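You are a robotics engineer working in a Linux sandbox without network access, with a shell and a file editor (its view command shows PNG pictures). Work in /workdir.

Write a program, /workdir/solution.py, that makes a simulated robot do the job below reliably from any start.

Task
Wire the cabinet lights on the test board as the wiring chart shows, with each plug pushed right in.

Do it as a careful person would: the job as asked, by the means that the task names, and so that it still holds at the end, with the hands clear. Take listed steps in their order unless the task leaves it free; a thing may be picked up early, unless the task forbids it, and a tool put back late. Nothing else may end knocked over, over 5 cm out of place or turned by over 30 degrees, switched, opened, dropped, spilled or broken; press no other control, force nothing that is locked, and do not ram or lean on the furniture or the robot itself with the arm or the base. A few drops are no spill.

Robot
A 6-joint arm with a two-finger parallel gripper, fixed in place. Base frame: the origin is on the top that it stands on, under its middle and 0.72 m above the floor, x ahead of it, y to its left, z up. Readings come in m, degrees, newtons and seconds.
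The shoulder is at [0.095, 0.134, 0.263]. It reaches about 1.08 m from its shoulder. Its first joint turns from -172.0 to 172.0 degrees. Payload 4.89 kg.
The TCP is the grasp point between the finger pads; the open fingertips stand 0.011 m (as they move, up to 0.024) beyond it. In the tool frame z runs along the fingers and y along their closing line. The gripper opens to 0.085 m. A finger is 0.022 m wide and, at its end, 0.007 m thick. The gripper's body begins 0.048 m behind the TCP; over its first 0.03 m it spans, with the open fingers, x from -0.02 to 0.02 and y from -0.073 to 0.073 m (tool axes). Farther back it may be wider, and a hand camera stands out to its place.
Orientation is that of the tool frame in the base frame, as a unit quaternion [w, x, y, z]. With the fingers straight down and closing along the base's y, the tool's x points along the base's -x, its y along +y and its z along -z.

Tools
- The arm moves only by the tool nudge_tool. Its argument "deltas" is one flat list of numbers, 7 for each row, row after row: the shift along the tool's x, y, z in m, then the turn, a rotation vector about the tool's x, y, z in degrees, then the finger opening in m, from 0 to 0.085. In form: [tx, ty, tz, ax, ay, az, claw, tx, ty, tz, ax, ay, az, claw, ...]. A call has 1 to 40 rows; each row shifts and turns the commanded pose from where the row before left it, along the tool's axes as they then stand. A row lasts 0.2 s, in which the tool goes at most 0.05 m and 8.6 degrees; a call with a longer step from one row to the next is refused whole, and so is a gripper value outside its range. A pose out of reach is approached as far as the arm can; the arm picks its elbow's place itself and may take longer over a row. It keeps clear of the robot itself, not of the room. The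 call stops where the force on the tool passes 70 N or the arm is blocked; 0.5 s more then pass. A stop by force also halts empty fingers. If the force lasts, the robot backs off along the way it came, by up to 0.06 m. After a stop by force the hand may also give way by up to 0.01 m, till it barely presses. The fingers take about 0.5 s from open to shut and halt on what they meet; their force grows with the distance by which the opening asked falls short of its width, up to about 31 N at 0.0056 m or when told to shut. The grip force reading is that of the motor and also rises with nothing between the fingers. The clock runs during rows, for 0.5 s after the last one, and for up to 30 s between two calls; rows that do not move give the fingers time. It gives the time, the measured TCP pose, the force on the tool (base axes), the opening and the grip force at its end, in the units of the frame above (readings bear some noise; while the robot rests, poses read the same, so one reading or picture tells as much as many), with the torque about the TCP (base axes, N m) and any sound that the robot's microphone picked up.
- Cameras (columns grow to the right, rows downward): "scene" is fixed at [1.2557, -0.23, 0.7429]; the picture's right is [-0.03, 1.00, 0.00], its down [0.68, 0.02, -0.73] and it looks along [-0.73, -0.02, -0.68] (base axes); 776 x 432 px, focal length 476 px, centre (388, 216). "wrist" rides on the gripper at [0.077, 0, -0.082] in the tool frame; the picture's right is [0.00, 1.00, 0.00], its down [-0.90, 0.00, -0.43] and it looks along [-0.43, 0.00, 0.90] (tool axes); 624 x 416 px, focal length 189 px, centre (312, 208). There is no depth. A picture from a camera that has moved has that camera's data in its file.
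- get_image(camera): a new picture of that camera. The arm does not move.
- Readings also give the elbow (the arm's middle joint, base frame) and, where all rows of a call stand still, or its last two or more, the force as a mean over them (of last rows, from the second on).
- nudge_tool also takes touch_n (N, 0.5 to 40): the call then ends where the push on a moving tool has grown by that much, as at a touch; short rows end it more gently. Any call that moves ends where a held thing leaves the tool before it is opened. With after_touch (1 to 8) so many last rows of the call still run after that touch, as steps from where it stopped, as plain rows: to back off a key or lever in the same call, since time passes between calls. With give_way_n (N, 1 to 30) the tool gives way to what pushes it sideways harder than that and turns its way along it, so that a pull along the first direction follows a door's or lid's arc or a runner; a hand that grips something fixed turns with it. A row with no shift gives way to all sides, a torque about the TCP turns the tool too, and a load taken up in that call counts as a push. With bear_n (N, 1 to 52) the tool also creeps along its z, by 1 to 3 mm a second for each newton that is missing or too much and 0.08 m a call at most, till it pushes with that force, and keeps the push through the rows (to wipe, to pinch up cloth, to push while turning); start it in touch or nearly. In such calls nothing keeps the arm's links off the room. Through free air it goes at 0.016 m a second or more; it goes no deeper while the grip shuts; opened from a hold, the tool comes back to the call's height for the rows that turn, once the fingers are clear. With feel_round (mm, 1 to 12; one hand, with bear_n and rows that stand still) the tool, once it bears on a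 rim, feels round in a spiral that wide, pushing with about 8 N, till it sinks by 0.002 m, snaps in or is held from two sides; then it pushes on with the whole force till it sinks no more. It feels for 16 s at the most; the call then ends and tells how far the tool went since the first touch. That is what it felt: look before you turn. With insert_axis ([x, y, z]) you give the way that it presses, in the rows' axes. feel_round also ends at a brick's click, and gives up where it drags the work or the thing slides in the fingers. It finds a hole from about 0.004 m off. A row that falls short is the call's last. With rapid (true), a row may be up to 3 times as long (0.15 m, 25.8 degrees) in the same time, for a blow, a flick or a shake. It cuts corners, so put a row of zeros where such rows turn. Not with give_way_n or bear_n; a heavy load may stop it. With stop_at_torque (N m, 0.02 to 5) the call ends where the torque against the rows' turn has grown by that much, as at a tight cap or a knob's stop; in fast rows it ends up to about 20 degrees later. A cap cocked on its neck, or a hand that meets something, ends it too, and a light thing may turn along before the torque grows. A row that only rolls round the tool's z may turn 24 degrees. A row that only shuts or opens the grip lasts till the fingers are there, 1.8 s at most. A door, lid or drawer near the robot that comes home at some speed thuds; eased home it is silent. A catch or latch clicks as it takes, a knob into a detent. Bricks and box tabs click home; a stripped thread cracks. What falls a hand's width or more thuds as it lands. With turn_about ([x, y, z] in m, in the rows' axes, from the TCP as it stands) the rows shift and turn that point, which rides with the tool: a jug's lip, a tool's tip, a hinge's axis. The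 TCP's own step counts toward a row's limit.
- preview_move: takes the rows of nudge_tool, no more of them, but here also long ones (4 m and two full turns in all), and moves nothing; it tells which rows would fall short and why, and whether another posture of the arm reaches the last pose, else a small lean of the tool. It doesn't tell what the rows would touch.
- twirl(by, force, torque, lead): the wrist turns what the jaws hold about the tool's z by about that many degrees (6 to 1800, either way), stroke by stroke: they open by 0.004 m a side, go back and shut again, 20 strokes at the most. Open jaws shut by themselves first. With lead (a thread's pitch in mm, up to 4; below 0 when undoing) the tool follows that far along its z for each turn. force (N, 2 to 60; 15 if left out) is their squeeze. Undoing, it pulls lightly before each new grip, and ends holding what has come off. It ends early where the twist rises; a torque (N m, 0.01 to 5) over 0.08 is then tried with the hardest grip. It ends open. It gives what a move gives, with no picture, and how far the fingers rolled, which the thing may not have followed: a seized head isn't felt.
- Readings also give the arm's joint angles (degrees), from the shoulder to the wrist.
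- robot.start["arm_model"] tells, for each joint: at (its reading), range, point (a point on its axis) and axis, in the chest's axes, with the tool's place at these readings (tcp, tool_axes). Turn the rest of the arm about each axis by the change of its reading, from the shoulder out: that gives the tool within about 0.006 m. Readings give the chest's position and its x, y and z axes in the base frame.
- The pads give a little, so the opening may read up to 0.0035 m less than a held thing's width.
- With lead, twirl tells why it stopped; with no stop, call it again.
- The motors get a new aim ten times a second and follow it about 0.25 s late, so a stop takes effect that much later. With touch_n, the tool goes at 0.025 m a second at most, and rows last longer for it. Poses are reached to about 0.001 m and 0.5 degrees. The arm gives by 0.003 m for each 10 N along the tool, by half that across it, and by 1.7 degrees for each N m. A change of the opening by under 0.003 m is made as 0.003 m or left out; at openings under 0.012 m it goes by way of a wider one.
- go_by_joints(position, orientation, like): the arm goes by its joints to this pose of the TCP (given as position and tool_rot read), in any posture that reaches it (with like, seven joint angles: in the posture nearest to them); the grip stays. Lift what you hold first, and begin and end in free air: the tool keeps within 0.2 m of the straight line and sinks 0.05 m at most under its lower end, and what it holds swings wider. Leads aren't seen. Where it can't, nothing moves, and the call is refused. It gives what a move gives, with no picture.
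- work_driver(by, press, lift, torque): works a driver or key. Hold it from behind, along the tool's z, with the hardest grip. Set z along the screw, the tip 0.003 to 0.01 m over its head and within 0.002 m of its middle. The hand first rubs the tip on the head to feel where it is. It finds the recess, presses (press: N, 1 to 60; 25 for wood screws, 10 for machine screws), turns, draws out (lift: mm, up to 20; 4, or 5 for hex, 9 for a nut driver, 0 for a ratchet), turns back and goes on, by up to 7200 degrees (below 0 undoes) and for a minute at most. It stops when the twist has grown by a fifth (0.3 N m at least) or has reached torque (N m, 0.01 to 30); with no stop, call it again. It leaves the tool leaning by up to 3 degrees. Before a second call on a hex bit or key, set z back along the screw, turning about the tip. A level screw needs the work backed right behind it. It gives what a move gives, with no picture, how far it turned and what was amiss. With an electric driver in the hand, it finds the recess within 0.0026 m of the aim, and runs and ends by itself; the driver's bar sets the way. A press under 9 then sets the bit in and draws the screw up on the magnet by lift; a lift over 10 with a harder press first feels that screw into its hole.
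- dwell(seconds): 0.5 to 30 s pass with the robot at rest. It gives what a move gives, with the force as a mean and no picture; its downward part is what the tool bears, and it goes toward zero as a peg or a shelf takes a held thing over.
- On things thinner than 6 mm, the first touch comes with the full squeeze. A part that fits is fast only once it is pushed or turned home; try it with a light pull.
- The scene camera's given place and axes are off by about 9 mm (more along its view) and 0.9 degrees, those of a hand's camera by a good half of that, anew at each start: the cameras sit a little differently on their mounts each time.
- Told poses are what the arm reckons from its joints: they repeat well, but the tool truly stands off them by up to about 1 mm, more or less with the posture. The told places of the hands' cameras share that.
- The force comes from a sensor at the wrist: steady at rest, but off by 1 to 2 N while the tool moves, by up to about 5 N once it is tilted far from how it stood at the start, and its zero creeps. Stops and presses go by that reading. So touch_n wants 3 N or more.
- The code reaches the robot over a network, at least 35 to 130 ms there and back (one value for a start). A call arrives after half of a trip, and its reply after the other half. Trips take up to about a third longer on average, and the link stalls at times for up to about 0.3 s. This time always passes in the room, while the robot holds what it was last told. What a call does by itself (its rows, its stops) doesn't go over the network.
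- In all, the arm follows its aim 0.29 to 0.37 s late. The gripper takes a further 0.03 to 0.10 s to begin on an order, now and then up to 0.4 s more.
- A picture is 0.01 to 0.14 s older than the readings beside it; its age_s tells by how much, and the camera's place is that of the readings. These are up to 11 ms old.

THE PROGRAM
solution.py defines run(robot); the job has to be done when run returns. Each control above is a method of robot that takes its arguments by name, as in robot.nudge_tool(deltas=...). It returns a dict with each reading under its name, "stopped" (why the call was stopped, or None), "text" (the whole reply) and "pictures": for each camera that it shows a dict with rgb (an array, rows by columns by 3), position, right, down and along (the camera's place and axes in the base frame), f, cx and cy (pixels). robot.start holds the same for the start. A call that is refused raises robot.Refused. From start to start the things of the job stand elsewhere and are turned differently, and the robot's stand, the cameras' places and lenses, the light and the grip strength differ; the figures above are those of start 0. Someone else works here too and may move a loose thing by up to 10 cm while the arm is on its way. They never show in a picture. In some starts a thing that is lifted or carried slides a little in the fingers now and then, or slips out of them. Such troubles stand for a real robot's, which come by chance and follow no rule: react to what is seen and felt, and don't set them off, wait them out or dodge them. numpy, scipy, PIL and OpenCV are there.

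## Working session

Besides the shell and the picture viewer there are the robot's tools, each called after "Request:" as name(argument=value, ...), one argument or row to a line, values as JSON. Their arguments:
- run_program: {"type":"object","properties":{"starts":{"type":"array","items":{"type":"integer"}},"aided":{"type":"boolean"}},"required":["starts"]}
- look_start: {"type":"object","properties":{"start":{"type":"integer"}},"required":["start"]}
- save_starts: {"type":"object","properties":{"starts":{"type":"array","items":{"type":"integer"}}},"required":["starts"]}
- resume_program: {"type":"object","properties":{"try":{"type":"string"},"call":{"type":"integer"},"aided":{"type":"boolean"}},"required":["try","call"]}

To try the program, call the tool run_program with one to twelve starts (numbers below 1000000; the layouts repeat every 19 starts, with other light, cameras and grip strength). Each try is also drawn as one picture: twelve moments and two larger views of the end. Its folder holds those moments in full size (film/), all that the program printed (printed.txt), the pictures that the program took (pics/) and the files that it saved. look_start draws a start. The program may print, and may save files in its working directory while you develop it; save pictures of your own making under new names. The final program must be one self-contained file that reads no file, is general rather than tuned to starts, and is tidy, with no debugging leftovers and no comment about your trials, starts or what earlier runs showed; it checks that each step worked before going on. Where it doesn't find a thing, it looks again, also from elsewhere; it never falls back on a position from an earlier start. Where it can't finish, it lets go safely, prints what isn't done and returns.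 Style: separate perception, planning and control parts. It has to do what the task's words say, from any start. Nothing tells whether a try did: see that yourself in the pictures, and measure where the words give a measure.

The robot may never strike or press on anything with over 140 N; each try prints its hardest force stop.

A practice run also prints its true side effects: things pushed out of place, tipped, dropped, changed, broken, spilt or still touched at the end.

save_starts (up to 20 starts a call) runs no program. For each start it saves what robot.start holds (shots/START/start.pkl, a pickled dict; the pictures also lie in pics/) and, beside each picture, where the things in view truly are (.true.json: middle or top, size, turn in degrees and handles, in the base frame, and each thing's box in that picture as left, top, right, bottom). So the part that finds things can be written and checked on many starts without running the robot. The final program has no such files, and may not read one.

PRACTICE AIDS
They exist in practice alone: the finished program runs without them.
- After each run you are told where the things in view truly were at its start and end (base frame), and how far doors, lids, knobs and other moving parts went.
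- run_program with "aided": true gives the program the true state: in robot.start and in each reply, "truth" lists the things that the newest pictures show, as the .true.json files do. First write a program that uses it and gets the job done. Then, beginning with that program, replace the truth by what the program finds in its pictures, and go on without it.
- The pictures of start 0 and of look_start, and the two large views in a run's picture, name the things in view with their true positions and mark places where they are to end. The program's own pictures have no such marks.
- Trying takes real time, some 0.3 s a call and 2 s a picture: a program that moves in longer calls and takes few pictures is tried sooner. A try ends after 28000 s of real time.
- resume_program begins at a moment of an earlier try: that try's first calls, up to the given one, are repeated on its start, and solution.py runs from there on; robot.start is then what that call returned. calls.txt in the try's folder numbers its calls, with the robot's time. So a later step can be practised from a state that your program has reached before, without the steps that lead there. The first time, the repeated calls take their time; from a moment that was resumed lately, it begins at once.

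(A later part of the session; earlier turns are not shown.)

```bash
cd /workdir; cat src/e_arm.py src/f_skills.py
```

```text
# ======================================================================================
# Control: the arm
# ======================================================================================

class Arm:
    """Moves the hand through poses given in the board frame, and takes its pictures."""

    STEP, TURN, ROWS, SPARE = 0.045, np.radians(8.2), 40, 0.008

    def __init__(self, robot):
        self.robot, self.frame, self.mount = robot, Frame(), np.zeros(6)
        self.reading = robot.start
        self.opening = min(self.reading["width"], 0.085)
        self.aim = self._measured()
        self.linkage, self.heard = Linkage(robot.start), ""

    def _measured(self):
        w, x, y, z = self.reading["tool_rot"]
        return np.array(self.reading["position"]), Rotation.from_quat([x, y, z, w]).as_matrix()

    @property
    def pose(self):
        """Where the hand is."""
        return Hand.from_axes(*self.frame.from_base(*self._measured()))

    @property
    def target(self):
        """Where the hand was last told to be."""
        return Hand.from_axes(*self.frame.from_base(*self.aim))

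    @property
    def force(self):
        return turn_z(-self.frame.yaw) @ self.reading["ft_force"]

    @property
    def width(self):
        return self.reading["width"]

    def wrist_angle(self, hand):
        """The last joint's angle with the hand upright at this place and yaw."""
        place, _ = self.frame.to_base(hand.place, hand.axes)
        return wrap(self.linkage.swing(place) - self.frame.yaw - hand.yaw)

    def too_far(self, hand, margin=0.0):
        return self.linkage.spare(*self.frame.to_base(hand.place, hand.axes)) < self.SPARE + margin

    def drawn_in(self, hand, margin=0.0):
        """The pose, moved toward the shoulder till it lies by a margin within easy reach."""
        shoulder, _ = self.frame.from_base(self.linkage.shoulder, np.eye(3))
        while self.too_far(hand, margin):
            hand = hand.shifted(*0.002 * (shoulder - hand.place))
        return hand

    def _rows(self, legs, longest_turn=TURN):
        """Rows along the legs (hand, opening, longest step), and the aim that each leaves."""
        start, (place, axes), rows, aims = self.target, self.aim, [], []
        for goal, opening, step in legs:
            turn = wrap(goal.yaw - start.yaw)
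            wrist_turn = self.wrist_angle(goal) - self.wrist_angle(start)
            turn += 2 * np.pi * np.round((-wrist_turn - turn) / (2 * np.pi))
            shift = goal.place - start.place
            turns = np.array([turn, goal.lean - start.lean, goal.roll - start.roll])
            count = int(max(np.linalg.norm(shift) / step, np.linalg.norm(turns) / longest_turn)) + 1
            for part in np.arange(1, count + 1) / count:
                hand = Hand(start.place + part * shift, *(start.yaw, start.lean, start.roll) + part * turns)
                new_place, new_axes = self.frame.to_base(hand.place, hand.axes)
                spin = Rotation.from_matrix(axes.T @ new_axes).as_rotvec()
                spin *= min(1.0, 1.04 * longest_turn / (np.linalg.norm(spin) + 1e-9))
                rows.append([*(axes.T @ (new_place - place)), *np.degrees(spin), opening])
                place, axes = new_place, axes @ Rotation.from_rotvec(spin).as_matrix()
                aims.append((place, axes))
            start = goal
        return rows, aims

    def leg(self, hand, opening=None, step=STEP):
        return hand, self.opening if opening is None else opening, step

    def follow(self, *legs, pressing=False, **options):
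        """Runs the legs; tells whether the hand got to their end."""
        rows, aims = self._rows(legs)
        for first in range(0, len(rows), self.ROWS):
            part = rows[first:first + self.ROWS]
            self.reading = self.robot.nudge_tool(deltas=[float(v) for row in part for v in row], **options)
            self.aim, self.opening = aims[first + len(part) - 1], part[-1][6]
            self.heard += str(self.reading.get("heard", ""))
            #DBG dbg_move(self)
            place, axes = self._measured()
            off = place - self.aim[0]
            twist = Rotation.from_matrix(self.aim[1].T @ axes).as_rotvec()
            astray = np.linalg.norm(off) > 0.004 or np.linalg.norm(twist) > np.radians(2)
            if self.reading["stopped"] or (astray and not pressing):
                self.aim = place, axes
                return False
            if not pressing:
                self.aim = self.aim[0] + 0.4 * off, self.aim[1] @ Rotation.from_rotvec(0.3 * twist).as_matrix()
        return True

    def move(self, hand, opening=None, step=STEP, **options):
        return self.follow(self.leg(hand, opening, step), **options)

    def go(self, *hands, opening=None, **options):
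        """Moves through the poses and settles at the last."""
        return self.follow(*(self.leg(hand, opening) for hand in hands + hands[-1:]), **options)

    def visit(self, hand, opening=OPENING):
        """Takes the open hand to a pose by way of the air over the cords, which may stand up in
        loops. If that fails, it finishes turning well within reach and feels its way there."""
        over = [self.drawn_in(pose.backed_up(TRAVEL_HEIGHT)) for pose in (self.target, hand)]
        if self.go(*over, hand, opening=opening):
            return True
        inner = self.drawn_in(self.target, 0.1)
        return self.go(inner, replace(hand, place=inner.place), hand, opening=opening, touch_n=CORD_PULL)

    def grasp(self, opening):
        """Shuts or opens the fingers where the hand is."""
        return self.move(self.target, opening, pressing=True)

    def reaches(self, hands):
        """Whether the arm could go through these poses from where it is."""
        rows, _ = self._rows([self.leg(hand, step=0.2) for hand in hands], np.radians(40))
        reply = self.robot.preview_move(deltas=[float(v) for row in rows for v in row])
        return "fall short" not in reply["text"]

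    def picture(self, camera="wrist"):
        picture = self.robot.get_image(camera=camera)["pictures"][camera]
        #DBG dbg_picture(self, picture, camera)
        return picture

    def view(self):
        return View(self.picture(), self.frame, self.mount)



# ======================================================================================
# Control: handling plugs
# ======================================================================================

class Hands:
    """Takes plugs, pushes them into sockets and lays them down."""

    SEARCH = 0.003 * np.array([(0, 0), (0, -1), (0, 1), (-1, 0), (1, 0), (0, -2), (0, 2),
                               (-1, -1), (1, -1), (-1, 1), (1, 1)])
    STIFFNESS, HARDEST_PUSH = 3300.0, 55.0

    def __init__(self, arm):
        self.arm, self.offsets, self.tight = arm, {}, set()

    def holds_plug(self):
        return self.arm.opening == 0 and 0.008 < self.arm.width < 0.014

    def approach(self, socket):
        """Where a plug is brought to before it is pushed into a socket."""
        return before_socket(socket, 0.008) + self.socket_offset(socket)

    def choose_grip(self, plug, socket, crowded):
        """The best grip with which the arm can bring a plug to a socket, or None.

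        Among cords the fingers stay above them, and then hold firmly only if nearly upright."""
        goal = self.approach(socket)
        for lean, roll in leans_and_rolls(FIRM_LEAN if crowded or socket in self.tight else USUAL_LEAN):
            grip = Grip.on(plug, lean, roll, 0.004 if crowded else 0.0015)
            end = grip.placing(goal).shifted(x=-0.03)
            way = [grip.hand.stepped(z=-0.04), grip.hand.stepped(z=0.003), *way_to(grip, goal)]
            if clear_of_board(grip.hand) and self.arm.reaches(way + [end, end.stepped(z=-0.04)]):
                return grip
        return None

    def take(self, grip):
        """Shuts the fingers on a plug, a little higher if they land on something.

        Gives the grip as it came out, or None with the hand open and up again."""
        arm = self.arm
        if arm.visit(grip.hand.stepped(z=-0.04)) and arm.go(grip.hand.stepped(z=-0.016), touch_n=6):
            if not arm.move(grip.hand, step=0.005, touch_n=5):
                arm.move(arm.pose.stepped(z=-0.001))
            if np.linalg.norm(arm.pose.place - grip.hand.place) < 0.004:
                arm.grasp(0.0)
                if self.holds_plug():
                    return grip.taken_at(arm.pose)
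        self.let_go()
        return None

    def relax(self):
        """Takes the load off the hand where it is."""
        arm = self.arm
        arm.follow(arm.leg(arm.pose, step=0.004), arm.leg(arm.pose), pressing=True)

    def let_go(self):
        arm = self.arm
        arm.grasp(OPENING)
        arm.move(arm.target.stepped(z=-0.04))

    def carry(self, grip, socket):
        """Brings the held plug before a socket, or back again if a cord goes taut on the way."""
        arm = self.arm
        arrived = arm.go(*way_to(grip, self.approach(socket)), touch_n=CORD_PULL)
        if not arrived and self.holds_plug():
            arm.go(grip.hand.at_height(arm.target.place[2]))
        return arrived and self.holds_plug()

    def lay_down(self, grip, spot):
        """Puts the held plug on the table, or just lets go if none is held."""
        arm = self.arm
        if self.holds_plug():
            above = grip.placing((*spot[:2], CARRY_HEIGHT))
            arm.go(arm.target.at_height(above.place[2]), above, above.shifted(z=-0.015),
                   touch_n=CORD_PULL)
        self.put_down()

    def put_down(self):
        """Lowers a held plug till it touches something, and lets go."""
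        if self.holds_plug():
            self.arm.move(self.arm.target.at_height(FINGER_REACH + 0.003), step=0.005, touch_n=4)
        self.let_go()

    def socket_offset(self, socket):
        """How far a socket is expected off its nominal place, going by those already filled."""
        weights = {other: np.exp(-abs(SOCKET_Y[other] - SOCKET_Y[socket]) / 0.15) for other in self.offsets}
        total = sum(weight * self.offsets[other] for other, weight in weights.items())
        return total / (sum(weights.values()) + 0.5) + np.zeros(3)

    def insert(self, grip, socket):
        """Finds the socket with the held plug and pushes the plug in.

        Tells whether the plug was left there; if not, it is still held, clear of the socket."""
        arm = self.arm
        for aside in self.SEARCH:
            mouth = before_socket(socket, 0.0) + self.socket_offset(socket) + (0.0, *aside)
            arm.follow(arm.leg(grip.placing(mouth).shifted(x=0.004), step=0.01),
                       arm.leg(grip.placing(mouth).shifted(x=0.003)))
            outcome = self.push(grip, mouth[0], PIN_LENGTH[SOCKET_COLOUR[socket]])
            #DBG dbg('push', socket, aside, outcome)
            if outcome != "in" and self.holds_plug():
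                self.draw_back(grip, mouth[0] + (0.004 if outcome == "missed" else 0.012))
            if outcome == "in" or not self.holds_plug():
                self.relax()
                offset = grip.plug_place(arm.pose) - Plug.seated(socket).place
                if outcome == "in" and np.linalg.norm(offset) < 0.0025:
                    self.offsets[socket] = offset
                #DBG dbg('offset', socket, np.round(offset * 1000, 1))
                self.let_go()
                return True
            if outcome == "jammed":
                self.tight.add(socket)
                break
        return False

    def advance(self, step):
        """Pushes the held plug a step toward the board; tells whether it is still held."""
        arm = self.arm
        return arm.move(arm.target.shifted(x=-step), step=0.002, pressing=True) and self.holds_plug()

    def push(self, grip, mouth, pin_length):
        """Pushes in short steps till the plug is "in", has "missed" the hole or is "jammed"."""
        arm, depth, step, firm = self.arm, -0.003, 0.008, np.inf
        arm.heard, idle = "", arm.force[0]
        while self.advance(step):
            last, depth = depth, mouth - grip.plug_place(arm.pose)[0]
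            force, still = arm.force[0] - idle, depth - last < 0.0005
            if "snap" in arm.heard:
                if still and force > firm:
                    break
                firm, step = min(firm, force + 4.0), 0.0025
            elif (depth < 0.001 and force > 9) or (depth < 0.004 and force > 20 and still):
                return "missed"
            else:
                step = 0.0035
            step = min(step, (self.HARDEST_PUSH - force) / self.STIFFNESS)
            if step < 0.001 or depth > pin_length + 0.004:
                break
        return "in" if "snap" in arm.heard else "jammed"

    def press_home(self, grip, force):
        """Takes a plug that stands a little out of its socket and presses it in."""
        arm, grip = self.arm, self.take(grip)
        if grip:
            idle = arm.force[0]
            while (self.advance(0.003) and arm.force[0] - idle < force
                   and grip.plug_place(arm.pose)[0] > PLUG_HALF_LENGTH - 0.004):
                pass
            self.relax()
            self.let_go()

    def draw_back(self, grip, x):
        """Pulls the held plug straight back till its middle is at x."""
        arm = self.arm
        for _ in range(4):
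            short = x - grip.plug_place(arm.pose)[0]
            if short < 0.0015:
                break
            goal = arm.pose.place[0] + min(short, 0.012) + max(-arm.force[0], 0.0) / self.STIFFNESS
            arm.move(arm.target.shifted(x=goal - arm.target.place[0]), step=0.004, pressing=True)

    def tug(self, point, yaw, way):
        """Pinches a cord on the table and draws it along the table."""
        arm = self.arm
        pinches = (pinch_on(point, yaw, lean, roll) for lean, roll in leans_and_rolls(0.0))
        pinch = next((hand for hand in filter(clear_of_board, pinches)
                      if arm.reaches([hand.shifted(z=0.05), hand.shifted(z=-0.003), hand.shifted(*way)])), None)
        #DBG dbg('tug', pinch, way)
        if not pinch:
            return
        if arm.visit(pinch.shifted(z=0.05), 0.016) and arm.go(pinch.shifted(z=0.012), touch_n=6):
            arm.move(pinch.shifted(z=-0.002), step=0.003, touch_n=4)
            arm.move(arm.pose.shifted(z=0.001))
            arm.grasp(0.0)
            raised = arm.target.shifted(z=0.002)
            arm.follow(arm.leg(raised), arm.leg(raised.shifted(*way), step=0.005), touch_n=6)
        self.let_go()
```

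```bash
cd /workdir; cat src/g_job.py
```

```text
# ======================================================================================
# The job
# ======================================================================================

class Job:
    """Looks, chooses the next move, makes it, and looks again, till the chart is met."""

    SWEEPS = ((0.24, -0.03, -0.3), (-0.4, -0.17, 0.08, 0.33), (0.18, -0.1, -0.35))

    def __init__(self, robot):
        self.arm, self.bench = Arm(robot), Bench()
        self.hands = Hands(self.arm)
        self.sweeps = itertools.cycle(self.SWEEPS)
        self.setbacks, self.leans, self.home = [], dict.fromkeys(SOCKET_Y, USUAL_LEAN), {}

    def rise(self, height):
        """Goes up and outward alike, which keeps the upper arm from swinging back."""
        arm = self.arm
        up = max(height - arm.pose.place[2], 0.0)
        outward = heading(np.radians(arm.reading["joint angles"][0]) - arm.frame.yaw)
        arm.move(arm.drawn_in(arm.target.shifted(*up * outward, up), 0.06))

    def find_board(self):
        """Finds the board roughly from afar, then exactly, along with the wrist camera's seat."""
        arm, scene = self.arm, self.arm.reading["pictures"]["scene"]
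        self.rise(0.3)
        rough = spot_board(scene) or spot_board(arm.picture("scene"))
        if not rough:
            x, y, _ = View(scene).on_level(np.array([(scene["cx"], scene["cy"])]), 0.0)[0]
            rough = Frame(x, y, arm.pose.yaw)
        for attempt in range(3):
            arm.frame = rough
            arm.go(arm.target.at_height(max(arm.target.place[2], 0.3)),
                   arm.drawn_in(Hand((0.04, 0.05 * attempt, 0.3)), 0.06), opening=OPENING)
            seen = spot_board(arm.picture(), from_hand=True) or spot_board(arm.picture("scene"))
            if seen:
                rough = arm.frame = seen
                if self.measure_board(0.125 + 0.015 * attempt):
                    return True
        return False

    def measure_board(self, height):
        def camera_over(y, yaw=0.0):
            return arm.drawn_in(Hand((*(-0.035, y) + CAMERA_ON_HAND[0] * heading(yaw), height), yaw), 0.015)

        arm, pictures = self.arm, []
        turned = min((camera_over(0.02 * s, s * np.pi / 2) for s in (-1, 1)),
                     key=lambda hand: abs(arm.wrist_angle(hand)))
        for hand in (turned, camera_over(-0.22), camera_over(0.0), camera_over(0.23)):
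            arm.go(hand)
            pictures.append(arm.picture())
        mount = fit_mount(pictures, arm.frame)
        frame = mount is not None and fit_board(pictures[1:], arm.frame, mount)
        #DBG dbg('board', frame, mount)
        if frame:
            arm.frame, arm.mount = frame, mount
        return bool(frame)

    def glance(self, y, height=0.183):
        """Looks at the strip of the table round y."""
        arm = self.arm
        arm.visit(arm.drawn_in(Hand((0.172, np.clip(y, -0.4, 0.33), height))))
        self.bench.update(arm.view())
        #DBG dbg_bench(self.bench)

    def sweep(self):
        """Looks at the whole table, from other places each time."""
        stations = next(self.sweeps)
        for y in sorted(stations, reverse=bool(self.arm.pose.place[1] > 0)):
            self.glance(y)

    def look_closely(self, plug):
        """A plug's exact pose from two close views, or None if it does not lie as expected."""
        arm, tops = self.arm, []
        for pair in close_views(plug, self.setbacks_of(plug)):
            shift = max((arm.drawn_in(hand).place - hand.place for hand in pair), key=np.linalg.norm)
            hands = sorted((hand.shifted(*shift) for hand in pair),
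                           key=lambda hand: np.linalg.norm(hand.place - arm.pose.place))
            if all(shows_whole(hand, plug) for hand in hands) and arm.reaches(hands):
                break
        for hand in hands:
            arm.visit(hand)
            tops.append(TopView(arm.view(), plug.place, 0.07, 0.0005))
            #DBG dbg_tag('close', plug.colour, plug.place, plug.yaw)
        guesses = [found for top in tops for found in find_plugs(top) if found.colour == plug.colour
                   and found.distance(plug) < 0.015 and np.cos(found.yaw - plug.yaw) > 0.5]
        fits = [fit_plug(tops, guess) for guess in guesses]
        pose, misfit = min(fits, key=lambda fit: fit[1], default=(None, 1.0))
        #DBG dbg('close', [(np.round(p.place * 1000, 1).tolist(), round(np.degrees(p.yaw), 1), round(np.degrees(p.pitch), 1), round(m, 3), p.free) for p, m in fits[:1]])
        return pose if misfit < 0.3 else None

    def gap_at(self, socket):
        """How far the plug stands out of a socket, or None if none is seen in it."""
        arm = self.arm
        hands = [Hand((0.0, SOCKET_Y[socket], 0.18), 0.0, *tilt).stepped(*-CAMERA_ON_HAND)
                 for tilt in leans_and_rolls(self.leans[socket])]
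        hand = min(hands, key=lambda hand: arm.too_far(hand.backed_up(TRAVEL_HEIGHT)))
        arm.visit(hand)
        if np.linalg.norm(arm.pose.place - hand.place) > 0.025:
            return None
        gap = socket_gap(arm.view(), socket)
        #DBG dbg_tag('seat', socket, 20); dbg('gap', socket, gap and round(gap * 1000, 2))
        return gap

    def secure(self, socket):
        """Checks that a plug is right in, and presses it if not; tells whether it is in."""
        gap = self.gap_at(socket)
        for force in (32.0, 45.0):
            if gap is not None and gap > SEATED_TOLERANCE:
                self.hands.press_home(Grip.on(Plug.seated(socket, gap), self.leans[socket], 0.0, 0.0), force)
                gap = self.gap_at(socket)
        plug = self.bench.seated[socket]
        self.home[socket] = gap is not None and gap < 2 * SEATED_TOLERANCE
        if gap is None or gap > PIN_LENGTH[plug.colour] / 2:
            self.bench.forget(plug)
        if gap is not None and not self.home[socket]:
            self.unplug(plug, gap)
        return self.home[socket]

    def setbacks_of(self, plug):
        return sum(plug.distance(earlier) < 0.01 for earlier in self.setbacks)

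    def plug_in(self, plug, socket):
        """Tries to bring a loose plug home in a socket."""
        bench, hands, tries = self.bench, self.hands, self.setbacks_of(plug)
        pose = self.look_closely(plug)
        if not pose and tries < 2:
            return False
        if pose and pose.stuck_in:
            bench.seat(plug, pose.stuck_in)
            return self.secure(plug.socket)
        crowd = pose and crowding(bench, plug, pose)
        grip = pose and hands.choose_grip(pose, socket, bool(crowd))
        #DBG dbg('crowd', crowd, pose and pose.raised, grip and np.degrees([grip.lean, grip.hand.roll]))
        if not grip or tries % 3 == 2 or (crowd in ("plug", "cord across") and not pose.raised and tries < 2):
            hands.tug(*plan_tug(bench, plug))
            return False
        grip = hands.take(grip)
        if not grip:
            return False
        if not (hands.carry(grip, socket) and hands.insert(grip, socket)):
            hands.lay_down(grip, free_spot(bench, plug))
            return False
        bench.seat(plug, socket)
        self.leans[socket] = grip.lean
        return self.secure(socket)

    def unplug(self, plug, gap=0.0):
        """Tries to take a plug out of its socket and lay it on the table."""
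        grip = self.hands.take(Grip.on(Plug.seated(plug.socket, gap), self.leans[plug.socket], 0.0, 0.0))
        if grip:
            self.hands.draw_back(grip, before_socket(plug.socket, 0.01)[0])
            self.hands.lay_down(grip, free_spot(self.bench, plug))
            self.bench.forget(plug)
        return bool(grip)

    def next_move(self):
        def cost(move):
            travel = abs(move.plug.place[1] - self.arm.pose.place[1])
            return move.cost + 2.0 * travel + 4.0 * self.setbacks_of(move.plug)

        moves = [move for move in possible_moves(self.bench) if self.setbacks_of(move.plug) < 7]
        return min(moves, key=cost, default=None)

    def make(self, move):
        """Makes a move and looks at what came of it."""
        #DBG dbg('MOVE', round(move.cost, 1), move.plug.colour, move.plug.place.round(3), round(np.degrees(move.plug.yaw)), move.socket)
        plug, lead = move.plug, self.bench.lead_of(move.plug)
        involved = [end.place[1] for end in lead.plugs] + [SOCKET_Y.get(move.socket, plug.place[1])]
        if not (self.plug_in(plug, move.socket) if move.socket else self.unplug(plug)):
            self.setbacks.append(plug)
        self.glance((min(involved) + max(involved)) / 2)

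    def take_stock(self):
        """Looks again where the plugs seen are more or fewer than the chart needs."""
        bench = self.bench
        if len(bench.plugs) > len(SOCKET_Y):
            for plug in bench.unpaired:
                if plug.socket:
                    self.secure(plug.socket)
        if len(bench.plugs) != len(SOCKET_Y):
            self.sweep()

    def all_secure(self):
        sockets = sorted(SOCKET_Y, key=SOCKET_Y.get, reverse=bool(self.arm.pose.place[1] > 0))
        return all(map(self.secure, sockets))

    def search(self, attempt):
        """Looks all over again and, if that has not helped, first draws out a cord's unseen end."""
        unpaired = self.bench.unpaired
        if attempt > 1 and unpaired and len(self.bench.seated) < len(SOCKET_Y):
            self.hands.tug(*plan_haul(unpaired[attempt % len(unpaired)]))
        self.sweep()

    def wire(self):
        """Works till every lead has been seen right in its sockets, or the attempts are spent."""
        searches = 0
        for _ in range(60):
            self.take_stock()
            if move := self.next_move():
                self.make(move)
                searches = 0
            elif not missing_links(self.bench):
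                if self.all_secure():
                    return
            elif searches < 5:
                searches += 1
                self.search(searches)
            else:
                return

    def clear_hands(self):
        arm = self.arm
        if arm.opening == 0:
            self.hands.put_down()
        arm.visit(arm.drawn_in(arm.target.backed_up(0.16), 0.03))

    def undone(self):
        missing = missing_links(self.bench)
        return [f"{row[0]} lead {row[1]} - {row[2]}" for row in CHART
                if row in missing or not all(map(self.home.get, row[1:]))]


def run(robot):
    job = Job(robot)
    try:
        if job.find_board():
            job.wire()
        else:
            print("The test board was not found.")
    except robot.Refused as refusal:
        print("The robot refused a move:", refusal)
    finally:
        #DBG dbg_save()
        job.clear_hands()
    undone = job.undone()
    print("Not done: " + "; ".join(undone) if undone else "All leads are plugged in as the chart shows.")
```

```bash
cd /workdir; cat src/c_leads.py
```

```text
# ======================================================================================
# Perception: plugs and cords
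# ======================================================================================

@dataclass(eq=False)
class Plug:
    """The middle of a plug's body; its cord leaves toward yaw, rising by pitch."""
    colour: str
    place: np.ndarray
    yaw: float = 0.0
    pitch: float = 0.0
    doubt: float = 0.0
    socket: Optional[str] = None
    trace: Optional["Trace"] = None

    @classmethod
    def seated(cls, socket, gap=0.0):
        """A plug in a socket, with its body this far from the socket's face."""
        place = np.array([PLUG_HALF_LENGTH + gap, SOCKET_Y[socket], SOCKET_Z])
        return cls(SOCKET_COLOUR[socket], place, socket=socket)

    @property
    def axes(self):
        return Rotation.from_euler("ZY", (self.yaw, -self.pitch)).as_matrix()

    def at(self, points):
        """Board places of points given toward the plug's cord, across it and upward."""
        return self.place + np.asarray(points) @ self.axes.T

    def local(self, places):
        """How far places on the table lie toward the plug's cord and across it."""
        return (places[..., :2] - self.place[:2]) @ turn_z(self.yaw)[:2, :2]

    def distance(self, other):
        return np.linalg.norm((self.place - other.place)[:2])

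    @property
    def raised(self):
        """Whether the plug rests on something or hangs by its cord."""
        return self.place[2] > PLUG_HALF_WIDTH + 0.0028 or abs(self.pitch) > np.radians(5)

    @property
    def stuck_in(self):
        """The socket that holds the plug's pin, going by the plug's place, or None."""
        return next((socket for socket in SOCKET_Y
                     if np.linalg.norm(self.place - Plug.seated(socket, 0.004).place) < 0.009), None)

    @property
    def tail(self):
        return self.at((PLUG_HALF_LENGTH + RELIEF_LENGTH, 0.0, 0.0))


@dataclass(eq=False)
class Trace:
    """Courses that the first half of a plug's cord may take, with each one's last state."""
    courses: list
    states: np.ndarray
    costs: np.ndarray


@dataclass(eq=False)
class Lead:
    """Two plugs and the course of the cord from the first to the second."""
    plugs: tuple
    cord: np.ndarray
    cost: float
    certainty: float = 0.0

    def seen_from(self, plug):
        """The other plug, and the cord's course toward it."""
        return (self.plugs[1], self.cord) if plug is self.plugs[0] else (self.plugs[0], self.cord[::-1])


def ramp(values, low, high):
    """0 at low, 1 at high, level beyond."""
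    return np.clip((values - low) / (high - low), 0.0, 1.0)


def patch(along, across, step=0.002):
    """Points that cover a range along a plug and, on both its sides, a range across it."""
    half = level_grid((along[0], along[1] + 1e-6), (across[0], across[1] + 1e-6), 0.0, step)
    return np.concatenate([half, half * (1, -1, 1)]).reshape(-1, 3)


class TopView:
    """A wrist picture laid flat on the table, with layers that tell what lies where."""

    def __init__(self, view, middle, reach, step):
        self.view, self.step = view, step
        self.grid = level_grid((max(middle[0] - reach, -0.02), min(middle[0] + reach, 0.37)),
                               (middle[1] - reach, middle[1] + reach), CORD_RADIUS, step)
        self.known = np.float32(view.sees(self.grid, clear_of_hand(view)) & (self.grid[..., 0] > 0.004))
        rgb = view.sample(self.grid)
        ground = np.float32(cv2.medianBlur(np.uint8(rgb), 2 * int(0.022 / step) + 1))
        rgb = cv2.GaussianBlur(rgb, (0, 0), 0.0005 / step)
        red, green, blue = np.moveaxis((rgb + 4) / (ground + 4), -1, 0)
        table = cv2.morphologyEx(ramp(greenness(ground), 0.05, 0.08), cv2.MORPH_CLOSE,
                                 np.ones_like(self.disc(0.02)))
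        self.table = cv2.erode(table, self.disc(0.009))
        self.grey = ramp(greenness(rgb) / np.maximum(greenness(ground), 0.05), 0.8, 0.4) * self.table
        white = np.maximum(ramp(np.minimum(red, blue), 1.05, 1.35), 0.7 * self.grey * ramp(green, 0.6, 0.8))
        black = np.maximum(ramp(green, 0.7, 0.4), self.grey * ramp(green, 0.8, 0.6))
        black = cv2.morphologyEx(black, cv2.MORPH_CLOSE, self.disc(0.001))
        self.bodies = self._by_colour(white, black, ramp(blue / red, 1.25, 1.75))
        self.cords = self._by_colour(white, ramp(green, 0.88, 0.6), ramp(blue / red, 1.08, 1.4))

    def _by_colour(self, white, black, blue):
        return {"white": white * (1 - blue) * self.known, "black": black * (1 - blue) * self.known,
                "blue": blue * self.known}

    def disc(self, radius):
        return cv2.getStructuringElement(cv2.MORPH_ELLIPSE, (2 * round(radius / self.step) + 1,) * 2)

    def bridged(self, colour):
        """The bodies of one colour, filled in where cords of other colours lie across them."""
        own = self.bodies[colour]
        others = np.maximum.reduce([layer for layer in self.bodies.values() if layer is not own])
        cords = ramp(cv2.morphologyEx(others, cv2.MORPH_TOPHAT, self.disc(0.004)), 0.5, 0.9)
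        filled = cv2.morphologyEx(own, cv2.MORPH_CLOSE, self.disc(0.009))
        return np.maximum(own, np.minimum(filled, cv2.dilate(cords, self.disc(0.002))))

    def flat(self, points):
        """Where points appear on the table."""
        return self.view.along_sight(points, CORD_RADIUS)[..., :2]

    def raised(self, courses, height):
        """The true places of courses that sink from a height to the table."""
        sunk = ramp(np.arange(courses.shape[1]), 0, 24)
        rise = (height - CORD_RADIUS) * (1 + np.cos(np.pi * sunk)) / 2
        return np.float32(courses + (self.view.place[:2] - courses) * rise[:, None] / self.view.place[2])

    def read(self, layer, places, outside=0.0):
        """A layer's values at places on the table."""
        cells = np.moveaxis((places - self.grid[0, 0, :2]) / self.step, -1, 0)
        return ndimage.map_coordinates(layer, cells, order=1, cval=outside)


PLUG_SURROUNDS = (
    (0.5, patch((0.014, 0.022), (0.001, 0.001))),
    (0.2, patch((0.024, 0.030), (0.0, 0.0))),
    (-0.3, patch((0.020, 0.028), (0.007, 0.009))),
    (-0.4, patch((-0.023, -0.019), (0.004, 0.008))),
    (-0.2, patch((-0.032, -0.026), (0.001, 0.003))),
)


def find_plugs(top):
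    """The plugs that lie on the table in a top view, the clearest first."""
    yaws = np.radians(np.arange(0, 360, 7.5))
    turns = np.array([turn_z(yaw).T for yaw in yaws])
    every = (slice(None, None, round(0.002 / top.step)),) * 2
    hits = []
    for colour, layer in top.bodies.items():
        core = cv2.erode(top.bridged(colour), top.disc(0.004)) * top.table
        places = top.view.along_sight(top.grid[every][core[every] > 0.4], PLUG_HALF_WIDTH)

        def cover(values, points):
            return top.read(values, top.flat(places[:, None, None] + points @ turns)).mean(-1)

        body = cover(ramp(core, 0.2, 0.7), patch((-0.008, 0.008), (0.001, 0.001)))
        score = body + sum(weight * cover(top.cords[colour] if weight > 0 else layer, points)
                           for weight, points in PLUG_SURROUNDS)
        hits += [Plug(colour, place, wrap(yaws[row.argmax()]), doubt=1.7 - row.max())
                 for place, row in zip(places, score * (body > 0.55)) if row.max() > 0.9]
    plugs = []
    for plug in sorted(hits, key=lambda hit: hit.doubt):
        if not any((abs(other.local(plug.place)) < (0.026, 0.010)).all() for other in plugs):
            plugs.append(plug)
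            #DBG plug.score = 1.7 - plug.doubt
    return plugs


def outline_distances(plug, camera, places):
    """How far outside a plug (below 0: inside) a camera sees the places: outside its lit
    parts, and outside all of it, with the sides that may lie in shade."""
    eye, rays = (camera - plug.place) @ plug.axes, (places - camera) @ plug.axes

    def box(height, start, end, half_width, taper=0.0, rounding=0.0015):
        along, across = (eye[:2] + rays[:, :2] * (height - eye[2]) / rays[:, 2:]).T
        over = np.stack([abs(along - (start + end) / 2) - (end - start) / 2,
                         abs(across) - half_width + taper * (along - start)]) + rounding
        return np.hypot(*np.maximum(over, 0)) + np.minimum(over.max(0), 0) - rounding

    end, shoulder = PLUG_HALF_LENGTH, PLUG_HALF_WIDTH - 0.001
    lit = np.minimum.reduce([box(shoulder, -end, end, PLUG_HALF_WIDTH),
                             box(0.0, end - 0.002, end + RELIEF_LENGTH + 0.003, 0.0042, taper=0.15),
                             box(0.0, -end - PIN_LENGTH[plug.colour], 0.0, PIN_RADIUS[plug.colour])])
    return np.array([lit, np.minimum(lit, box(-shoulder, -end, end, PLUG_HALF_WIDTH))])


def fit_plug(tops, guess):
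    """The plug's pose that best explains its outline in the views, and the misfit left.

    The plug is taken to lie flat on the table unless the views clearly show it raised."""
    def posed(values):
        return Plug(guess.colour, values[:3], values[3], values[4])

    samples = []
    for top in tops:
        near = abs(guess.local(top.grid - top.view.along_sight(guess.place, CORD_RADIUS) + guess.place))
        near = (near < (0.036, 0.016)).all(-1) & (top.known > 0)
        samples.append((top.view.place, top.grid[near], np.maximum(top.bodies[guess.colour], top.grey)[near]))

    def errors(values, leeway):
        (_, _, z, _, pitch, swell), parts = values, []
        for camera, places, solid in samples:
            least, most = 0.5 - 0.5 * np.tanh((outline_distances(posed(values), camera, places) - swell) / 0.0008)
            parts += [np.maximum(least - solid, 0), 0.7 * np.maximum(solid - most, 0)]
        rise = z - PLUG_HALF_WIDTH
        sunk = max(PLUG_HALF_LENGTH * abs(pitch) - rise - 0.001, 0.0)
        return np.concatenate(parts + [(rise / 0.002 / leeway, pitch / 0.1 / leeway, swell / 0.0003, sunk / 0.0001)])

    values = [*guess.place, guess.yaw, guess.pitch, 0.0]
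    for leeway in (1.0, 0.005):
        values = least_squares(errors, values, x_scale=(0.001, 0.001, 0.001, 0.05, 0.05, 0.001),
                               max_nfev=30, args=(leeway,)).x
        plug = posed(values)
        #DBG if leeway == 1.0: free = (round(values[2] * 1000, 1), round(np.degrees(values[4]), 1))
        if plug.raised:
            break
    gaps = np.concatenate([1 - solid[outline_distances(plug, camera, places)[0] < 0]
                           for camera, places, solid in samples] + [[1.0]])
    #DBG plug.free = free
    return plug, gaps.mean()


def cord_toll(top, colour, plugs):
    """What it costs a cord of this colour to pass each place of a top view."""
    own = top.cords[colour].copy()
    hidden = np.maximum.reduce([1 - top.known] + [0.9 * layer for layer in top.bodies.values()])
    for plug in plugs:
        corners = top.flat(plug.at([(u, v, 0) for u, v in PLUG_OUTLINE]))
        cv2.fillPoly(own, [np.int32((corners - top.grid[0, 0, :2])[:, ::-1] / top.step)], 0.0)
    toll = 3.0 * np.minimum(ramp(own, 0.7, 0.0), 1 - 0.85 * hidden)
    return toll + 0.3 * (1 - cv2.GaussianBlur(own, (0, 0), 0.001 / top.step))


def trace_cord(top, plug, toll):
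    """Follows the first half of a plug's cord by a beam search that favours smooth courses."""
    stride, beam = 0.004, 700
    bends = np.radians([-12, -6, -3, 0, 3, 6, 12])
    side, turn = (a.ravel() for a in np.meshgrid(np.linspace(-3, 3, 7), np.linspace(-3, 3, 7)))
    places = top.flat(plug.tail) + 0.001 * side[:, None] * heading(plug.yaw + np.pi / 2)
    angles, curves, costs = plug.yaw + 0.12 * turn, 0 * turn, 0.1 * (side ** 2 + turn ** 2)
    courses, fronts = places[:, None], []
    for length in np.arange(stride, CORD_LENGTH / 2 + 0.018, stride):
        parent, change = np.repeat(np.arange(len(costs)), len(bends)), np.tile(bends, len(costs))
        curves = curves[parent] + change
        angles = angles[parent] + curves
        move = stride * heading(angles - curves / 2)
        places = places[parent] + move
        costs = costs[parent] + 2.0 * curves ** 2 + 25.0 * change ** 2
        costs += (top.read(toll, places, 0.8) + top.read(toll, places - move / 2, 0.8)) / 2
        order = np.argsort(costs)
        cells = np.round(np.c_[places / 0.002, angles / 0.13])[order] @ (4e6, 2e3, 1)
        keep = order[np.sort(np.unique(cells, return_index=True)[1])[:beam]]
        places, angles, curves, costs = places[keep], angles[keep], curves[keep], costs[keep]
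        courses = np.concatenate([courses[parent[keep]], places[:, None]], 1)
        if length > CORD_LENGTH / 2 - 0.026:
            surplus = np.full(len(keep), length - CORD_LENGTH / 2)
            fronts.append((top.raised(courses, plug.tail[2]), np.c_[places / 0.003, heading(angles) / 0.3, surplus / 0.009], costs))
    courses, states, costs = zip(*fronts)
    return Trace([course for front in courses for course in front], np.concatenate(states), np.concatenate(costs))


def join(first, second):
    """The cheapest lead of the right length whose halves start at these plugs, or None."""
    a, b = first.trace, second.trace
    if first.colour != second.colour or first.distance(second) > CORD_LENGTH + 0.05:
        return None
    tree = cKDTree(np.c_[b.states * (1, 1, -1, -1, -1), np.sqrt(b.costs)])
    gap, partner = tree.query(np.c_[a.states, 0 * a.costs], distance_upper_bound=np.sqrt(2 * UNPAIRED))
    costs = gap ** 2 + a.costs
    best = costs.argmin()
    if costs[best] > 2 * UNPAIRED:
        return None
    return Lead((first, second), np.concatenate([a.courses[best], b.courses[partner[best]][-2::-1]]), costs[best])


def pair_up(plugs, known_pairs):
    """The leads that explain the plugs best, each with its lead over the best rival reading."""
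    leads = {pair: lead for pair in itertools.combinations(plugs, 2) if (lead := join(*pair))}
    for pair, lead in leads.items():
        lead.cost += pair[0].distance(pair[1]) / 0.025 + 40.0 * sum(plug.doubt ** 2 for plug in pair)
        lead.cost -= 5.0 * any(all(min(plug.distance(old) for plug in pair) < 0.02 for old in known)
                               for known in known_pairs)

    def readings(rest):
        if not rest:
            yield 0.0, ()
            return
        yield from ((cost + UNPAIRED, chosen) for cost, chosen in readings(rest[1:]))
        for mate in rest[1:]:
            if lead := leads.get((rest[0], mate)):
                for cost, chosen in readings([plug for plug in rest[1:] if plug is not mate]):
                    yield cost + lead.cost, (lead, *chosen)

    best = []
    for colour, count in LEAD_COUNT.items():
        own = [plug for plug in plugs if plug.colour == colour]
        ranked = sorted(readings(own), key=lambda reading: reading[0])
        for lead in ranked[0][1]:
            lead.certainty = next(cost for cost, chosen in ranked if lead not in chosen) - ranked[0][0]
            best.append(lead)
        left = [plug for plug in own if not any(plug in lead.plugs for lead in best)]
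        if len(left) == 2 and len(own) == 2 * count:
            halves = [plug.trace.courses[plug.trace.costs.argmin()] for plug in left]
            best.append(Lead(tuple(left), np.concatenate([halves[0], halves[1][::-1]]), 2 * UNPAIRED))
    return best


class Bench:
    """What is known of the plugs and leads, kept up to date from pictures taken above them."""

    FIELD = 0.21

    def __init__(self):
        self.plugs, self.leads = [], []

    @property
    def loose(self):
        return [plug for plug in self.plugs if not plug.socket]

    @property
    def seated(self):
        return {plug.socket: plug for plug in self.plugs if plug.socket}

    @property
    def unpaired(self):
        return [plug for plug in self.plugs if not self.lead_of(plug)]

    def lead_of(self, plug):
        return next((lead for lead in self.leads if plug in lead.plugs), None)

    def seat(self, plug, socket):
        """Notes that a plug now sits in a socket."""
        plug.place, plug.yaw, plug.doubt = Plug.seated(socket).place, 0.0, 0.0
        plug.socket, plug.trace = socket, None

    def forget(self, plug):
        """Notes that a plug is no longer where it was."""
        self.plugs = [other for other in self.plugs if other is not plug]
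        self.leads = [lead for lead in self.leads if plug not in lead.plugs]

    def update(self, view):
        """Replaces what was known of the strip of the table under a camera."""
        def aside(plug):
            return abs(plug.place[1] - view.place[1])

        top = TopView(view, view.place, 0.36, 0.001)
        seated = [plug for plug in self.seated.values() if aside(plug) < self.FIELD or not plug.trace]
        found = [plug for plug in find_plugs(top) if aside(plug) < self.FIELD + 0.01
                 and not any(np.linalg.norm(top.flat(plug.place) - top.flat(other.place)) < 0.016
                             for other in self.seated.values())]
        kept = [old for old in self.loose
                if aside(old) > self.FIELD and all(old.distance(plug) > 0.012 for plug in found)]
        tolls = {colour: cord_toll(top, colour, found + seated) for colour in top.cords}
        for plug in found + seated:
            plug.trace = trace_cord(top, plug, tolls[plug.colour])
        self.plugs = list(self.seated.values()) + kept + found
        self.leads = pair_up(self.plugs, [lead.plugs for lead in self.leads])
        missing = LEAD_COUNT - Counter(lead.plugs[0].colour for lead in self.leads)
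        self.plugs = [plug for plug in self.plugs if plug.socket or self.lead_of(plug) or plug.colour in missing]
        #DBG self.top = top


def socket_gap(view, socket):
    """How far a plug stands out of a socket, seen from right above; None if none is in it.

    Both its shoulders are read, since a cord or another plug may show beside one of them."""
    step, y = 0.0002, SOCKET_Y[socket]
    grid = level_grid((0.016, 0.040), (y - 0.007, y + 0.007), SOCKET_Z + PLUG_HALF_WIDTH, step)
    rgb, x, across = view.sample(grid), grid[:, 0, 0], grid[0, :, 1] - y
    body = rgb[x < 0.021][:, abs(across) < 0.003].mean((0, 1))
    if greenness(body) > np.percentile(greenness(rgb[x > 0.03][:, abs(across) > 0.005]), 70) - 0.05:
        return None
    gaps = []
    for side in (-1, 1):
        shoulder = rgb[:, abs(side * across - 0.0045) < 0.0006].mean(1)
        change = np.linalg.norm(ndimage.gaussian_filter1d(shoulder, 0.0005 / step, 0, order=1), axis=1)
        steep, _ = ndimage.label(change > 0.6 * change.max())
        gaps.append(np.average(x, weights=change * (steep == 1)) - SEATED_SHOULDER[SOCKET_COLOUR[socket]])
    return np.mean(gaps) if np.ptp(gaps) < 0.002 else min(gaps, key=abs)
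```

```bash
cd /workdir; cat src/b_board.py src/x_fault.py src/z_dbg.py; cat build.sh
```

```text
# ======================================================================================
# Perception: cameras and the board
# ======================================================================================

class View:
    """A picture with its camera's place; mount is the camera's shift and turn on its seat."""

    def __init__(self, picture, frame=Frame(), mount=np.zeros(6)):
        told = np.stack([picture["right"], picture["down"], picture["along"]], 1)
        told = Rotation.from_matrix(told).as_matrix()
        self.place, self.axes = frame.from_base(
            picture["position"] + told @ mount[:3],
            told @ Rotation.from_rotvec(mount[3:]).as_matrix())
        self.picture = picture
        self.focal = picture["f"]
        self.centre = np.array([picture["cx"], picture["cy"]]) - 0.5

    @cached_property
    def rgb(self):
        return np.ascontiguousarray(self.picture["rgb"], np.float32)

    def project(self, points):
        local = (np.asarray(points) - self.place) @ self.axes
        return self.centre + self.focal * local[..., :2] / np.maximum(local[..., 2:], 1e-3)

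    def depth(self, points):
        return (np.asarray(points) - self.place) @ self.axes[:, 2]

    def along_sight(self, points, height):
        """Where the lines of sight through the points meet a level plane."""
        rays = np.asarray(points) - self.place
        return self.place + rays * (height - self.place[2]) / rays[..., 2:]

    def on_level(self, pixels, height):
        """Where the rays of the pixels meet a level plane."""
        local = np.c_[(pixels - self.centre) / self.focal, np.ones(len(pixels))]
        return self.along_sight(self.place + local @ self.axes.T, height)

    def sample(self, points, layer=None):
        """Values of the picture (or of a layer of its size) at a 2-D array of points."""
        pixels = self.project(points).astype(np.float32)
        return cv2.remap(self.rgb if layer is None else layer,
                         pixels[..., 0], pixels[..., 1], cv2.INTER_LINEAR)

    def sees(self, points, free=None):
        """Which of a 2-D array of points lie in the picture, or in its free part."""
        layer = np.ones(self.rgb.shape[:2], np.float32) if free is None else free
        return self.sample(points, layer) > 0.99


def level_grid(x_range, y_range, height, step):
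    x, y = np.meshgrid(np.arange(*x_range, step), np.arange(*y_range, step), indexing="ij")
    return np.stack([x, y, np.full_like(x, height)], -1)


def greenness(rgb):
    return (rgb[..., 1] - (rgb[..., 0] + rgb[..., 2]) / 2) / (rgb[..., 1] + 12)


def past_hand(right, down):
    """Which of the wrist camera's lines of sight pass the hand with its fingers nearly shut."""
    return down < np.interp(abs(right), (0.22, 0.33, 0.54, 1.5), (0.06, 0.29, 0.31, 1.02))


def clear_of_hand(view):
    """The part of a wrist picture that the hand leaves free."""
    rows, columns = np.indices(view.rgb.shape[:2])
    return np.float32(past_hand((columns - view.centre[0]) / view.focal, (rows - view.centre[1]) / view.focal))


def board_patterns(points):
    """The brightness along the row of modules and the greenness round the board, as seen
    from above, each with the region in which it holds."""
    x, y = points[..., 0], points[..., 1]

    def near_board(margin):
        return ((x > BOARD_BACK - margin) & (x < margin)
                & (y > BOARD_ENDS[0] - margin) & (y < BOARD_ENDS[1] + margin))

    row = (x < MODULE_FRONT) & (x > MODULE_BACK)
    bright = np.full(x.shape, 0.55)
    for middle, width, shade in MODULES:
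        bright[row & (abs(y - middle) < width / 2)] = shade
    around = near_board(0.03)
    return (bright, around), (bright, around & row), (1.0 * ~near_board(0.0), around)


def match_board(rgb, seen, grid, yaw):
    """Best place of the board, turned by yaw, in a top view: (quality, x, y, yaw)."""
    step = grid[1, 0, 0] - grid[0, 0, 0]
    half = abs(turn_z(yaw)[:2, :2]) @ (0.14, 0.5)
    stencil = level_grid((-half[0], half[0]), (-half[1], half[1]), 0.0, step)
    layers = rgb.mean(-1), rgb.mean(-1), np.clip(greenness(rgb), 0.0, 0.15)
    score = 0.0
    for layer, (pattern, region) in zip(layers, board_patterns(stencil @ turn_z(yaw))):
        layer = np.float32(np.where(seen, layer - layer[seen].mean(), 0.0))
        weight = np.float32(region / region.sum())
        pattern = np.float32((pattern - pattern[region].mean()) / pattern[region].std())
        mean, square, product = (
            cv2.matchTemplate(a, b, cv2.TM_CCORR)
            for a, b in ((layer, weight), (layer ** 2, weight), (layer, weight * pattern)))
        score += product / np.sqrt(np.maximum(square - mean ** 2, 0) + 0.1 * layer.var() + 1e-6)
    best = np.unravel_index(score.argmax(), score.shape)
    return (score[best] / len(layers), *(grid[best][:2] + half), yaw)


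def spot_board(picture, from_hand=False):
    """The rough board frame from a picture that shows most of the board, or None."""
    view = View(picture)
    free = clear_of_hand(view) if from_hand else None

    def matches(step, angles):
        grid = level_grid((-1.35, 1.35), (-1.35, 1.35), 0.03, step)
        rgb, seen = view.sample(grid), view.sees(grid, free)
        return sorted((match_board(rgb, seen, grid, np.radians(a)) for a in angles), reverse=True)

    best = np.degrees(matches(0.01, range(0, 360, 4))[0][3])
    quality, x, y, yaw = matches(0.005, np.add.outer((best, best + 180), np.arange(-3, 4)).ravel())[0]
    #DBG dbg('spot', quality, x, y, yaw)
    return Frame(x, y, wrap(yaw)) if quality > 0.3 else None


def shared_features(pictures, frame):
    """For each two pictures, the pixels at which both show the same print on the modules."""
    step = 0.0007
    grid = level_grid((MODULE_BACK - 0.02, 0.02), BOARD_ENDS, MODULE_TOP, step)
    sift, features = cv2.SIFT_create(), []
    for picture in pictures:
        view = View(picture, frame)
        usable = view.sees(grid, clear_of_hand(view))
        usable &= np.linalg.norm(grid - view.place, axis=-1) < 0.27
        keys, marks = sift.detectAndCompute(np.uint8(view.sample(grid).mean(-1)), np.uint8(usable))
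        places = np.array([(key.pt[1], key.pt[0], 0.25) for key in keys]).reshape(-1, 3)
        places = grid[0, 0] + (places - 0.25) * step
        features.append((places, view.project(places), marks))
    shared = {}
    for (i, a), (j, b) in itertools.combinations(enumerate(features), 2):
        if min(len(a[0]), len(b[0])) < 5:
            continue
        unlike = cdist(a[2], b[2]) + 1e4 * (cdist(a[0], b[0]) > 0.035)
        ranked = np.sort(unlike, 1)
        good = (ranked[:, 0] < 220) & (ranked[:, 0] < 0.7 * ranked[:, 1])
        shared[i, j] = a[1][good], b[1][unlike.argmin(1)[good]]
    return shared


def fit_mount(pictures, frame):
    """The wrist camera's shift and turn on its seat that make the pictures agree, or None."""
    shared = shared_features(pictures, frame)
    spread = np.array([0.005, 0.005, 0.008, 0.01, 0.01, 0.01])

    def misfit(mount):
        views = [View(picture, frame, mount) for picture in pictures]
        errors = [(views[i].on_level(a, MODULE_TOP) - views[j].on_level(b, MODULE_TOP))[:, :2].ravel()
                  for (i, j), (a, b) in shared.items()]
        return np.concatenate(errors + [0.0005 * mount / spread]) * 1000

    mount = np.zeros(6)
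    for scale in (3.0, 0.5):
        fit = least_squares(misfit, mount, loss="cauchy", f_scale=scale, x_scale=spread)
        mount = fit.x
    return mount if (abs(fit.fun) < 0.7).sum() > 150 else None


def module_edges(view):
    """Where a view shows the white modules' top edges against what lies below them.

    Gives the points of the nominal outline, its outward normals, and the points as seen."""
    points, normals = [], []
    for middle, width, shade in MODULES:
        across = np.arange(MODULE_BACK + 0.008, MODULE_FRONT - 0.006, 0.004)
        along = middle + np.arange(-width / 2 + 0.008, width / 2 - 0.006, 0.004)
        edges = [([(x, middle + s * width / 2) for x in across], (0, s, 0)) for s in (-1, 1)]
        edges += [([(x, y) for y in along], (s, 0, 0)) for x, s in ((MODULE_FRONT, 1), (MODULE_BACK, -1))]
        for places, normal in edges if shade > 0.7 else ():
            points += [(x, y, MODULE_TOP) for x, y in places]
            normals += [normal] * len(places)
    points, normals = np.array(points), np.array(normals, float)
    sight = view.place - points
    lean = (sight * normals).sum(1) / sight[:, 2]
    bare = (lean < 0.02) & (np.hypot(sight[:, 0], sight[:, 1]) < 1.2 * sight[:, 2])
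    bare &= (normals[:, 1] == 0) | (lean > -0.5)
    blue, free = cv2.GaussianBlur(view.rgb[..., 2], (0, 0), 0.6), clear_of_hand(view)
    offsets = np.linspace(-0.004, 0.004, 55)
    inner, outer = (points[:, None] + (offsets[:, None] + d) * normals[:, None] for d in (-7e-4, 7e-4))
    profile = view.sample(inner, blue) - view.sample(outer, blue)
    peak = profile.max(1)
    weight = np.clip(profile - 0.6 * peak[:, None], 0, None) + 1e-9
    seen = points + ((weight @ offsets) / weight.sum(1))[:, None] * normals
    good = bare & view.sees(outer, free).all(1) & view.sees(inner, free).all(1)
    good &= (peak > 15) & (np.maximum(profile[:, 0], profile[:, -1]) < 0.6 * peak)
    return points[good], normals[good], seen[good]


def fit_board(pictures, frame, mount):
    """The exact board frame from wrist pictures taken above it, or None if they don't fit."""
    def moved(x, y, yaw):
        place, _ = frame.to_base(np.array([x, y, 0.0]), np.eye(3))
        return Frame(place[0], place[1], frame.yaw + yaw)

    views = [View(picture, frame, mount) for picture in pictures]
    grid = level_grid((-0.22, 0.22), (-0.56, 0.56), MODULE_TOP, 0.002)
    nearness = np.array([view.sees(grid, clear_of_hand(view))
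                         / np.linalg.norm(grid - view.place, axis=-1) for view in views])
    rgb = np.choose(nearness.argmax(0)[..., None], [view.sample(grid) for view in views])
    frame = moved(*max(match_board(rgb, nearness.max(0) > 0, grid, yaw)
                       for yaw in np.radians(np.arange(-3, 3.1, 0.5)))[1:])
    for _ in range(3):
        edges = [module_edges(View(picture, frame, mount)) for picture in pictures]
        points, normals, seen = (np.concatenate(part) for part in zip(*edges))
        if min((normals[:, 0] != 0).sum(), (normals[:, 1] != 0).sum()) < 25:
            return None
        effect = np.c_[normals[:, :2], np.cross(points, normals)[:, 2], np.ones(len(points))]
        errors = ((seen - points) * normals).sum(1)
        fit = least_squares(lambda change: (effect @ change - errors) * 1000, np.zeros(4),
                            loss="cauchy", f_scale=0.5, x_scale=1e-3)
        frame = moved(*fit.x[:3])
    return frame if np.median(abs(fit.fun)) < 0.7 else None


_run=run; _n=Counter(); _carry=Hands.carry; _advance=Hands.advance; _make=Job.make
FAULTS=__FAULTS__
def carry(self,grip,socket):
    _n['carry']+=1; arm=self.arm; f=FAULTS.get(_n['carry']); _n['adv']=0
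    way=way_to(grip,self.approach(socket))
    if f: dbg('FAULT',f)
    if f=='drop':
        arm.go(way[0],replace(way[1],place=(way[0].place+way[1].place)/2)); arm.grasp(OPENING); arm.grasp(0.0); return False
    if f=='mouth':
        _carry(self,grip,socket); arm.grasp(OPENING); arm.grasp(0.0); return False
    if f=='flip':
        p=grip.plug_place(arm.pose); arm.go(way[0],grip.placing((p[0],p[1],0.04),1.5),grip.placing((p[0]+0.02,p[1],0.02),2.9)); self.put_down(); return False
    if f=='edge':
        p=grip.plug_place(arm.pose); arm.go(way[0],grip.placing((0.2,p[1],0.03),1.5),grip.placing((0.30,SOCKET_Y[PARTNER[socket]],0.02),2.9),touch_n=6); self.let_go(); return False
    if f=='slide': grip.hold=grip.hold+(0.003,0,0.0035)
    return _carry(self,grip,socket)
def advance(self,step):
    _n['adv']+=1; r=_advance(self,step); arm=self.arm
    if FAULTS.get(_n['carry'])=='push' and _n['adv']==2:
        self.relax(); self.let_go(); arm.grasp(0.0); return False
    return r
def make(self,move):
    b=self.bench
    if 'wrong' in FAULTS.values() and not _n['wrong'] and move.socket and move.cost<-3 and move.plug.colour=='white':
        free=[s for s in SOCKET_Y if SOCKET_COLOUR[s]=='white' and s not in b.seated and s!=move.socket]
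        move.socket=min(free,key=lambda s:abs(SOCKET_Y[s]-SOCKET_Y[PARTNER[move.socket]])); _n['wrong']=1; dbg('FAULT wrong')
    _make(self,move)
_gap=Job.gap_at
def gap_at(self,socket):
    g=_gap(self,socket); _n['gap']+=1
    if FAULTS.get(_n['carry'])=='blind' and not _n['blind',_n['carry']] or _n['gap']==FAULTS.get('blind_at'):
        _n['blind',_n['carry']]=1; dbg('FAULT blind'); return None
    return g
Job.gap_at=gap_at
Hands.carry=carry; Hands.advance=advance; Job.make=make
def run(robot):
    robot.start.setdefault("arm_model", {'point': [[0.06, 0.0, 0.0], [0.0945, 0.1336, 0.0], [0.0945, 0.1336, 0.0], [0.0419, 0.0119, 0.4245], [0.3879, -0.0776, 0.2636], [0.4197, 0.0454, 0.2636], [0.5165, 0.0204, 0.1636]], 'axis': [[0.0, 0.0, 1.0], [0.2503, 0.9682, 0.0], [0.0, 0.0, 0.0], [0.2503, 0.9682, 0.0], [-0.2503, -0.9682, 0.0], [-0.9682, 0.2503, 0.0001], [-0.0002, -0.0001, -1.0]], 'tcp': [0.5165, 0.0203, 0.0216]})
    robot.start["pictures"]=robot.get_image(camera="scene")["pictures"]
    _run(robot)


import pickle as _pickle, time as _time
_LOG=[]; _TXT=open('dbg.txt','w')
def dbg(*a): print(' '.join(map(str,a)).replace('np.float64',''),file=_TXT,flush=True)
def dbg_move(arm):
    m=arm.reading; p=arm.pose; t=arm.target
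    extra={k:v for k,v in m.items() if k in ('heard',)}
    dbg('  mv t%.1f'%m['t'],np.round(p.place*1000,1).tolist(),'ylr %.1f %.1f %.1f'%tuple(np.degrees([p.yaw,p.lean,p.roll])),'off',np.round((p.place-t.place)*1000,1).tolist(),'F',np.round(arm.force,1).tolist(),'w',m['width'],m['stopped'] or '',extra or '')
def dbg_picture(arm,picture,camera):
    _LOG.append(dict(pic={k:v for k,v in picture.items()},cam=camera,frame=(arm.frame.x,arm.frame.y,arm.frame.yaw),mount=np.array(arm.mount),read={k:v for k,v in arm.reading.items() if k not in('pictures','text','arm_model')},tag=None))
    dbg('  pic',len(_LOG)-1,camera)
def dbg_tag(*a): _LOG[-1]['tag']=a
def dbg_save():
    for e in _LOG:
        if isinstance(e['pic']['rgb'],np.ndarray) and e['pic']['rgb'].ndim==3: e['pic']['rgb']=cv2.imencode('.png',e['pic']['rgb'])[1].tobytes()
    _pickle.dump(_LOG,open('log.pkl','wb'))
def dbg_bench(b):
    dbg_tag('glance',list(b.seated))
    nm=lambda p: p.socket or '(%.0f,%.0f)'%tuple(p.place[:2]*1000)
    dbg('bench',len(b.plugs),' | '.join('%s %s-%s %.0f/%.0f'%(l.plugs[0].colour[:3],nm(l.plugs[0]),nm(l.plugs[1]),l.cost,l.certainty) for l in b.leads), 'UNPAIRED %s'%[p.colour+nm(p) for p in b.plugs if not b.lead_of(p)] if 2*len(b.leads)!=len(b.plugs) else '')
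#!/bin/bash
# usage: build.sh dbg|final files...
mode=$1; shift
if [ $mode = dbg ]; then cat "$@" src/z_dbg.py | sed 's/#DBG //' > solution.py
else cat "$@" | grep -v '#DBG ' > solution.py; fi
python3 -m py_compile solution.py
```

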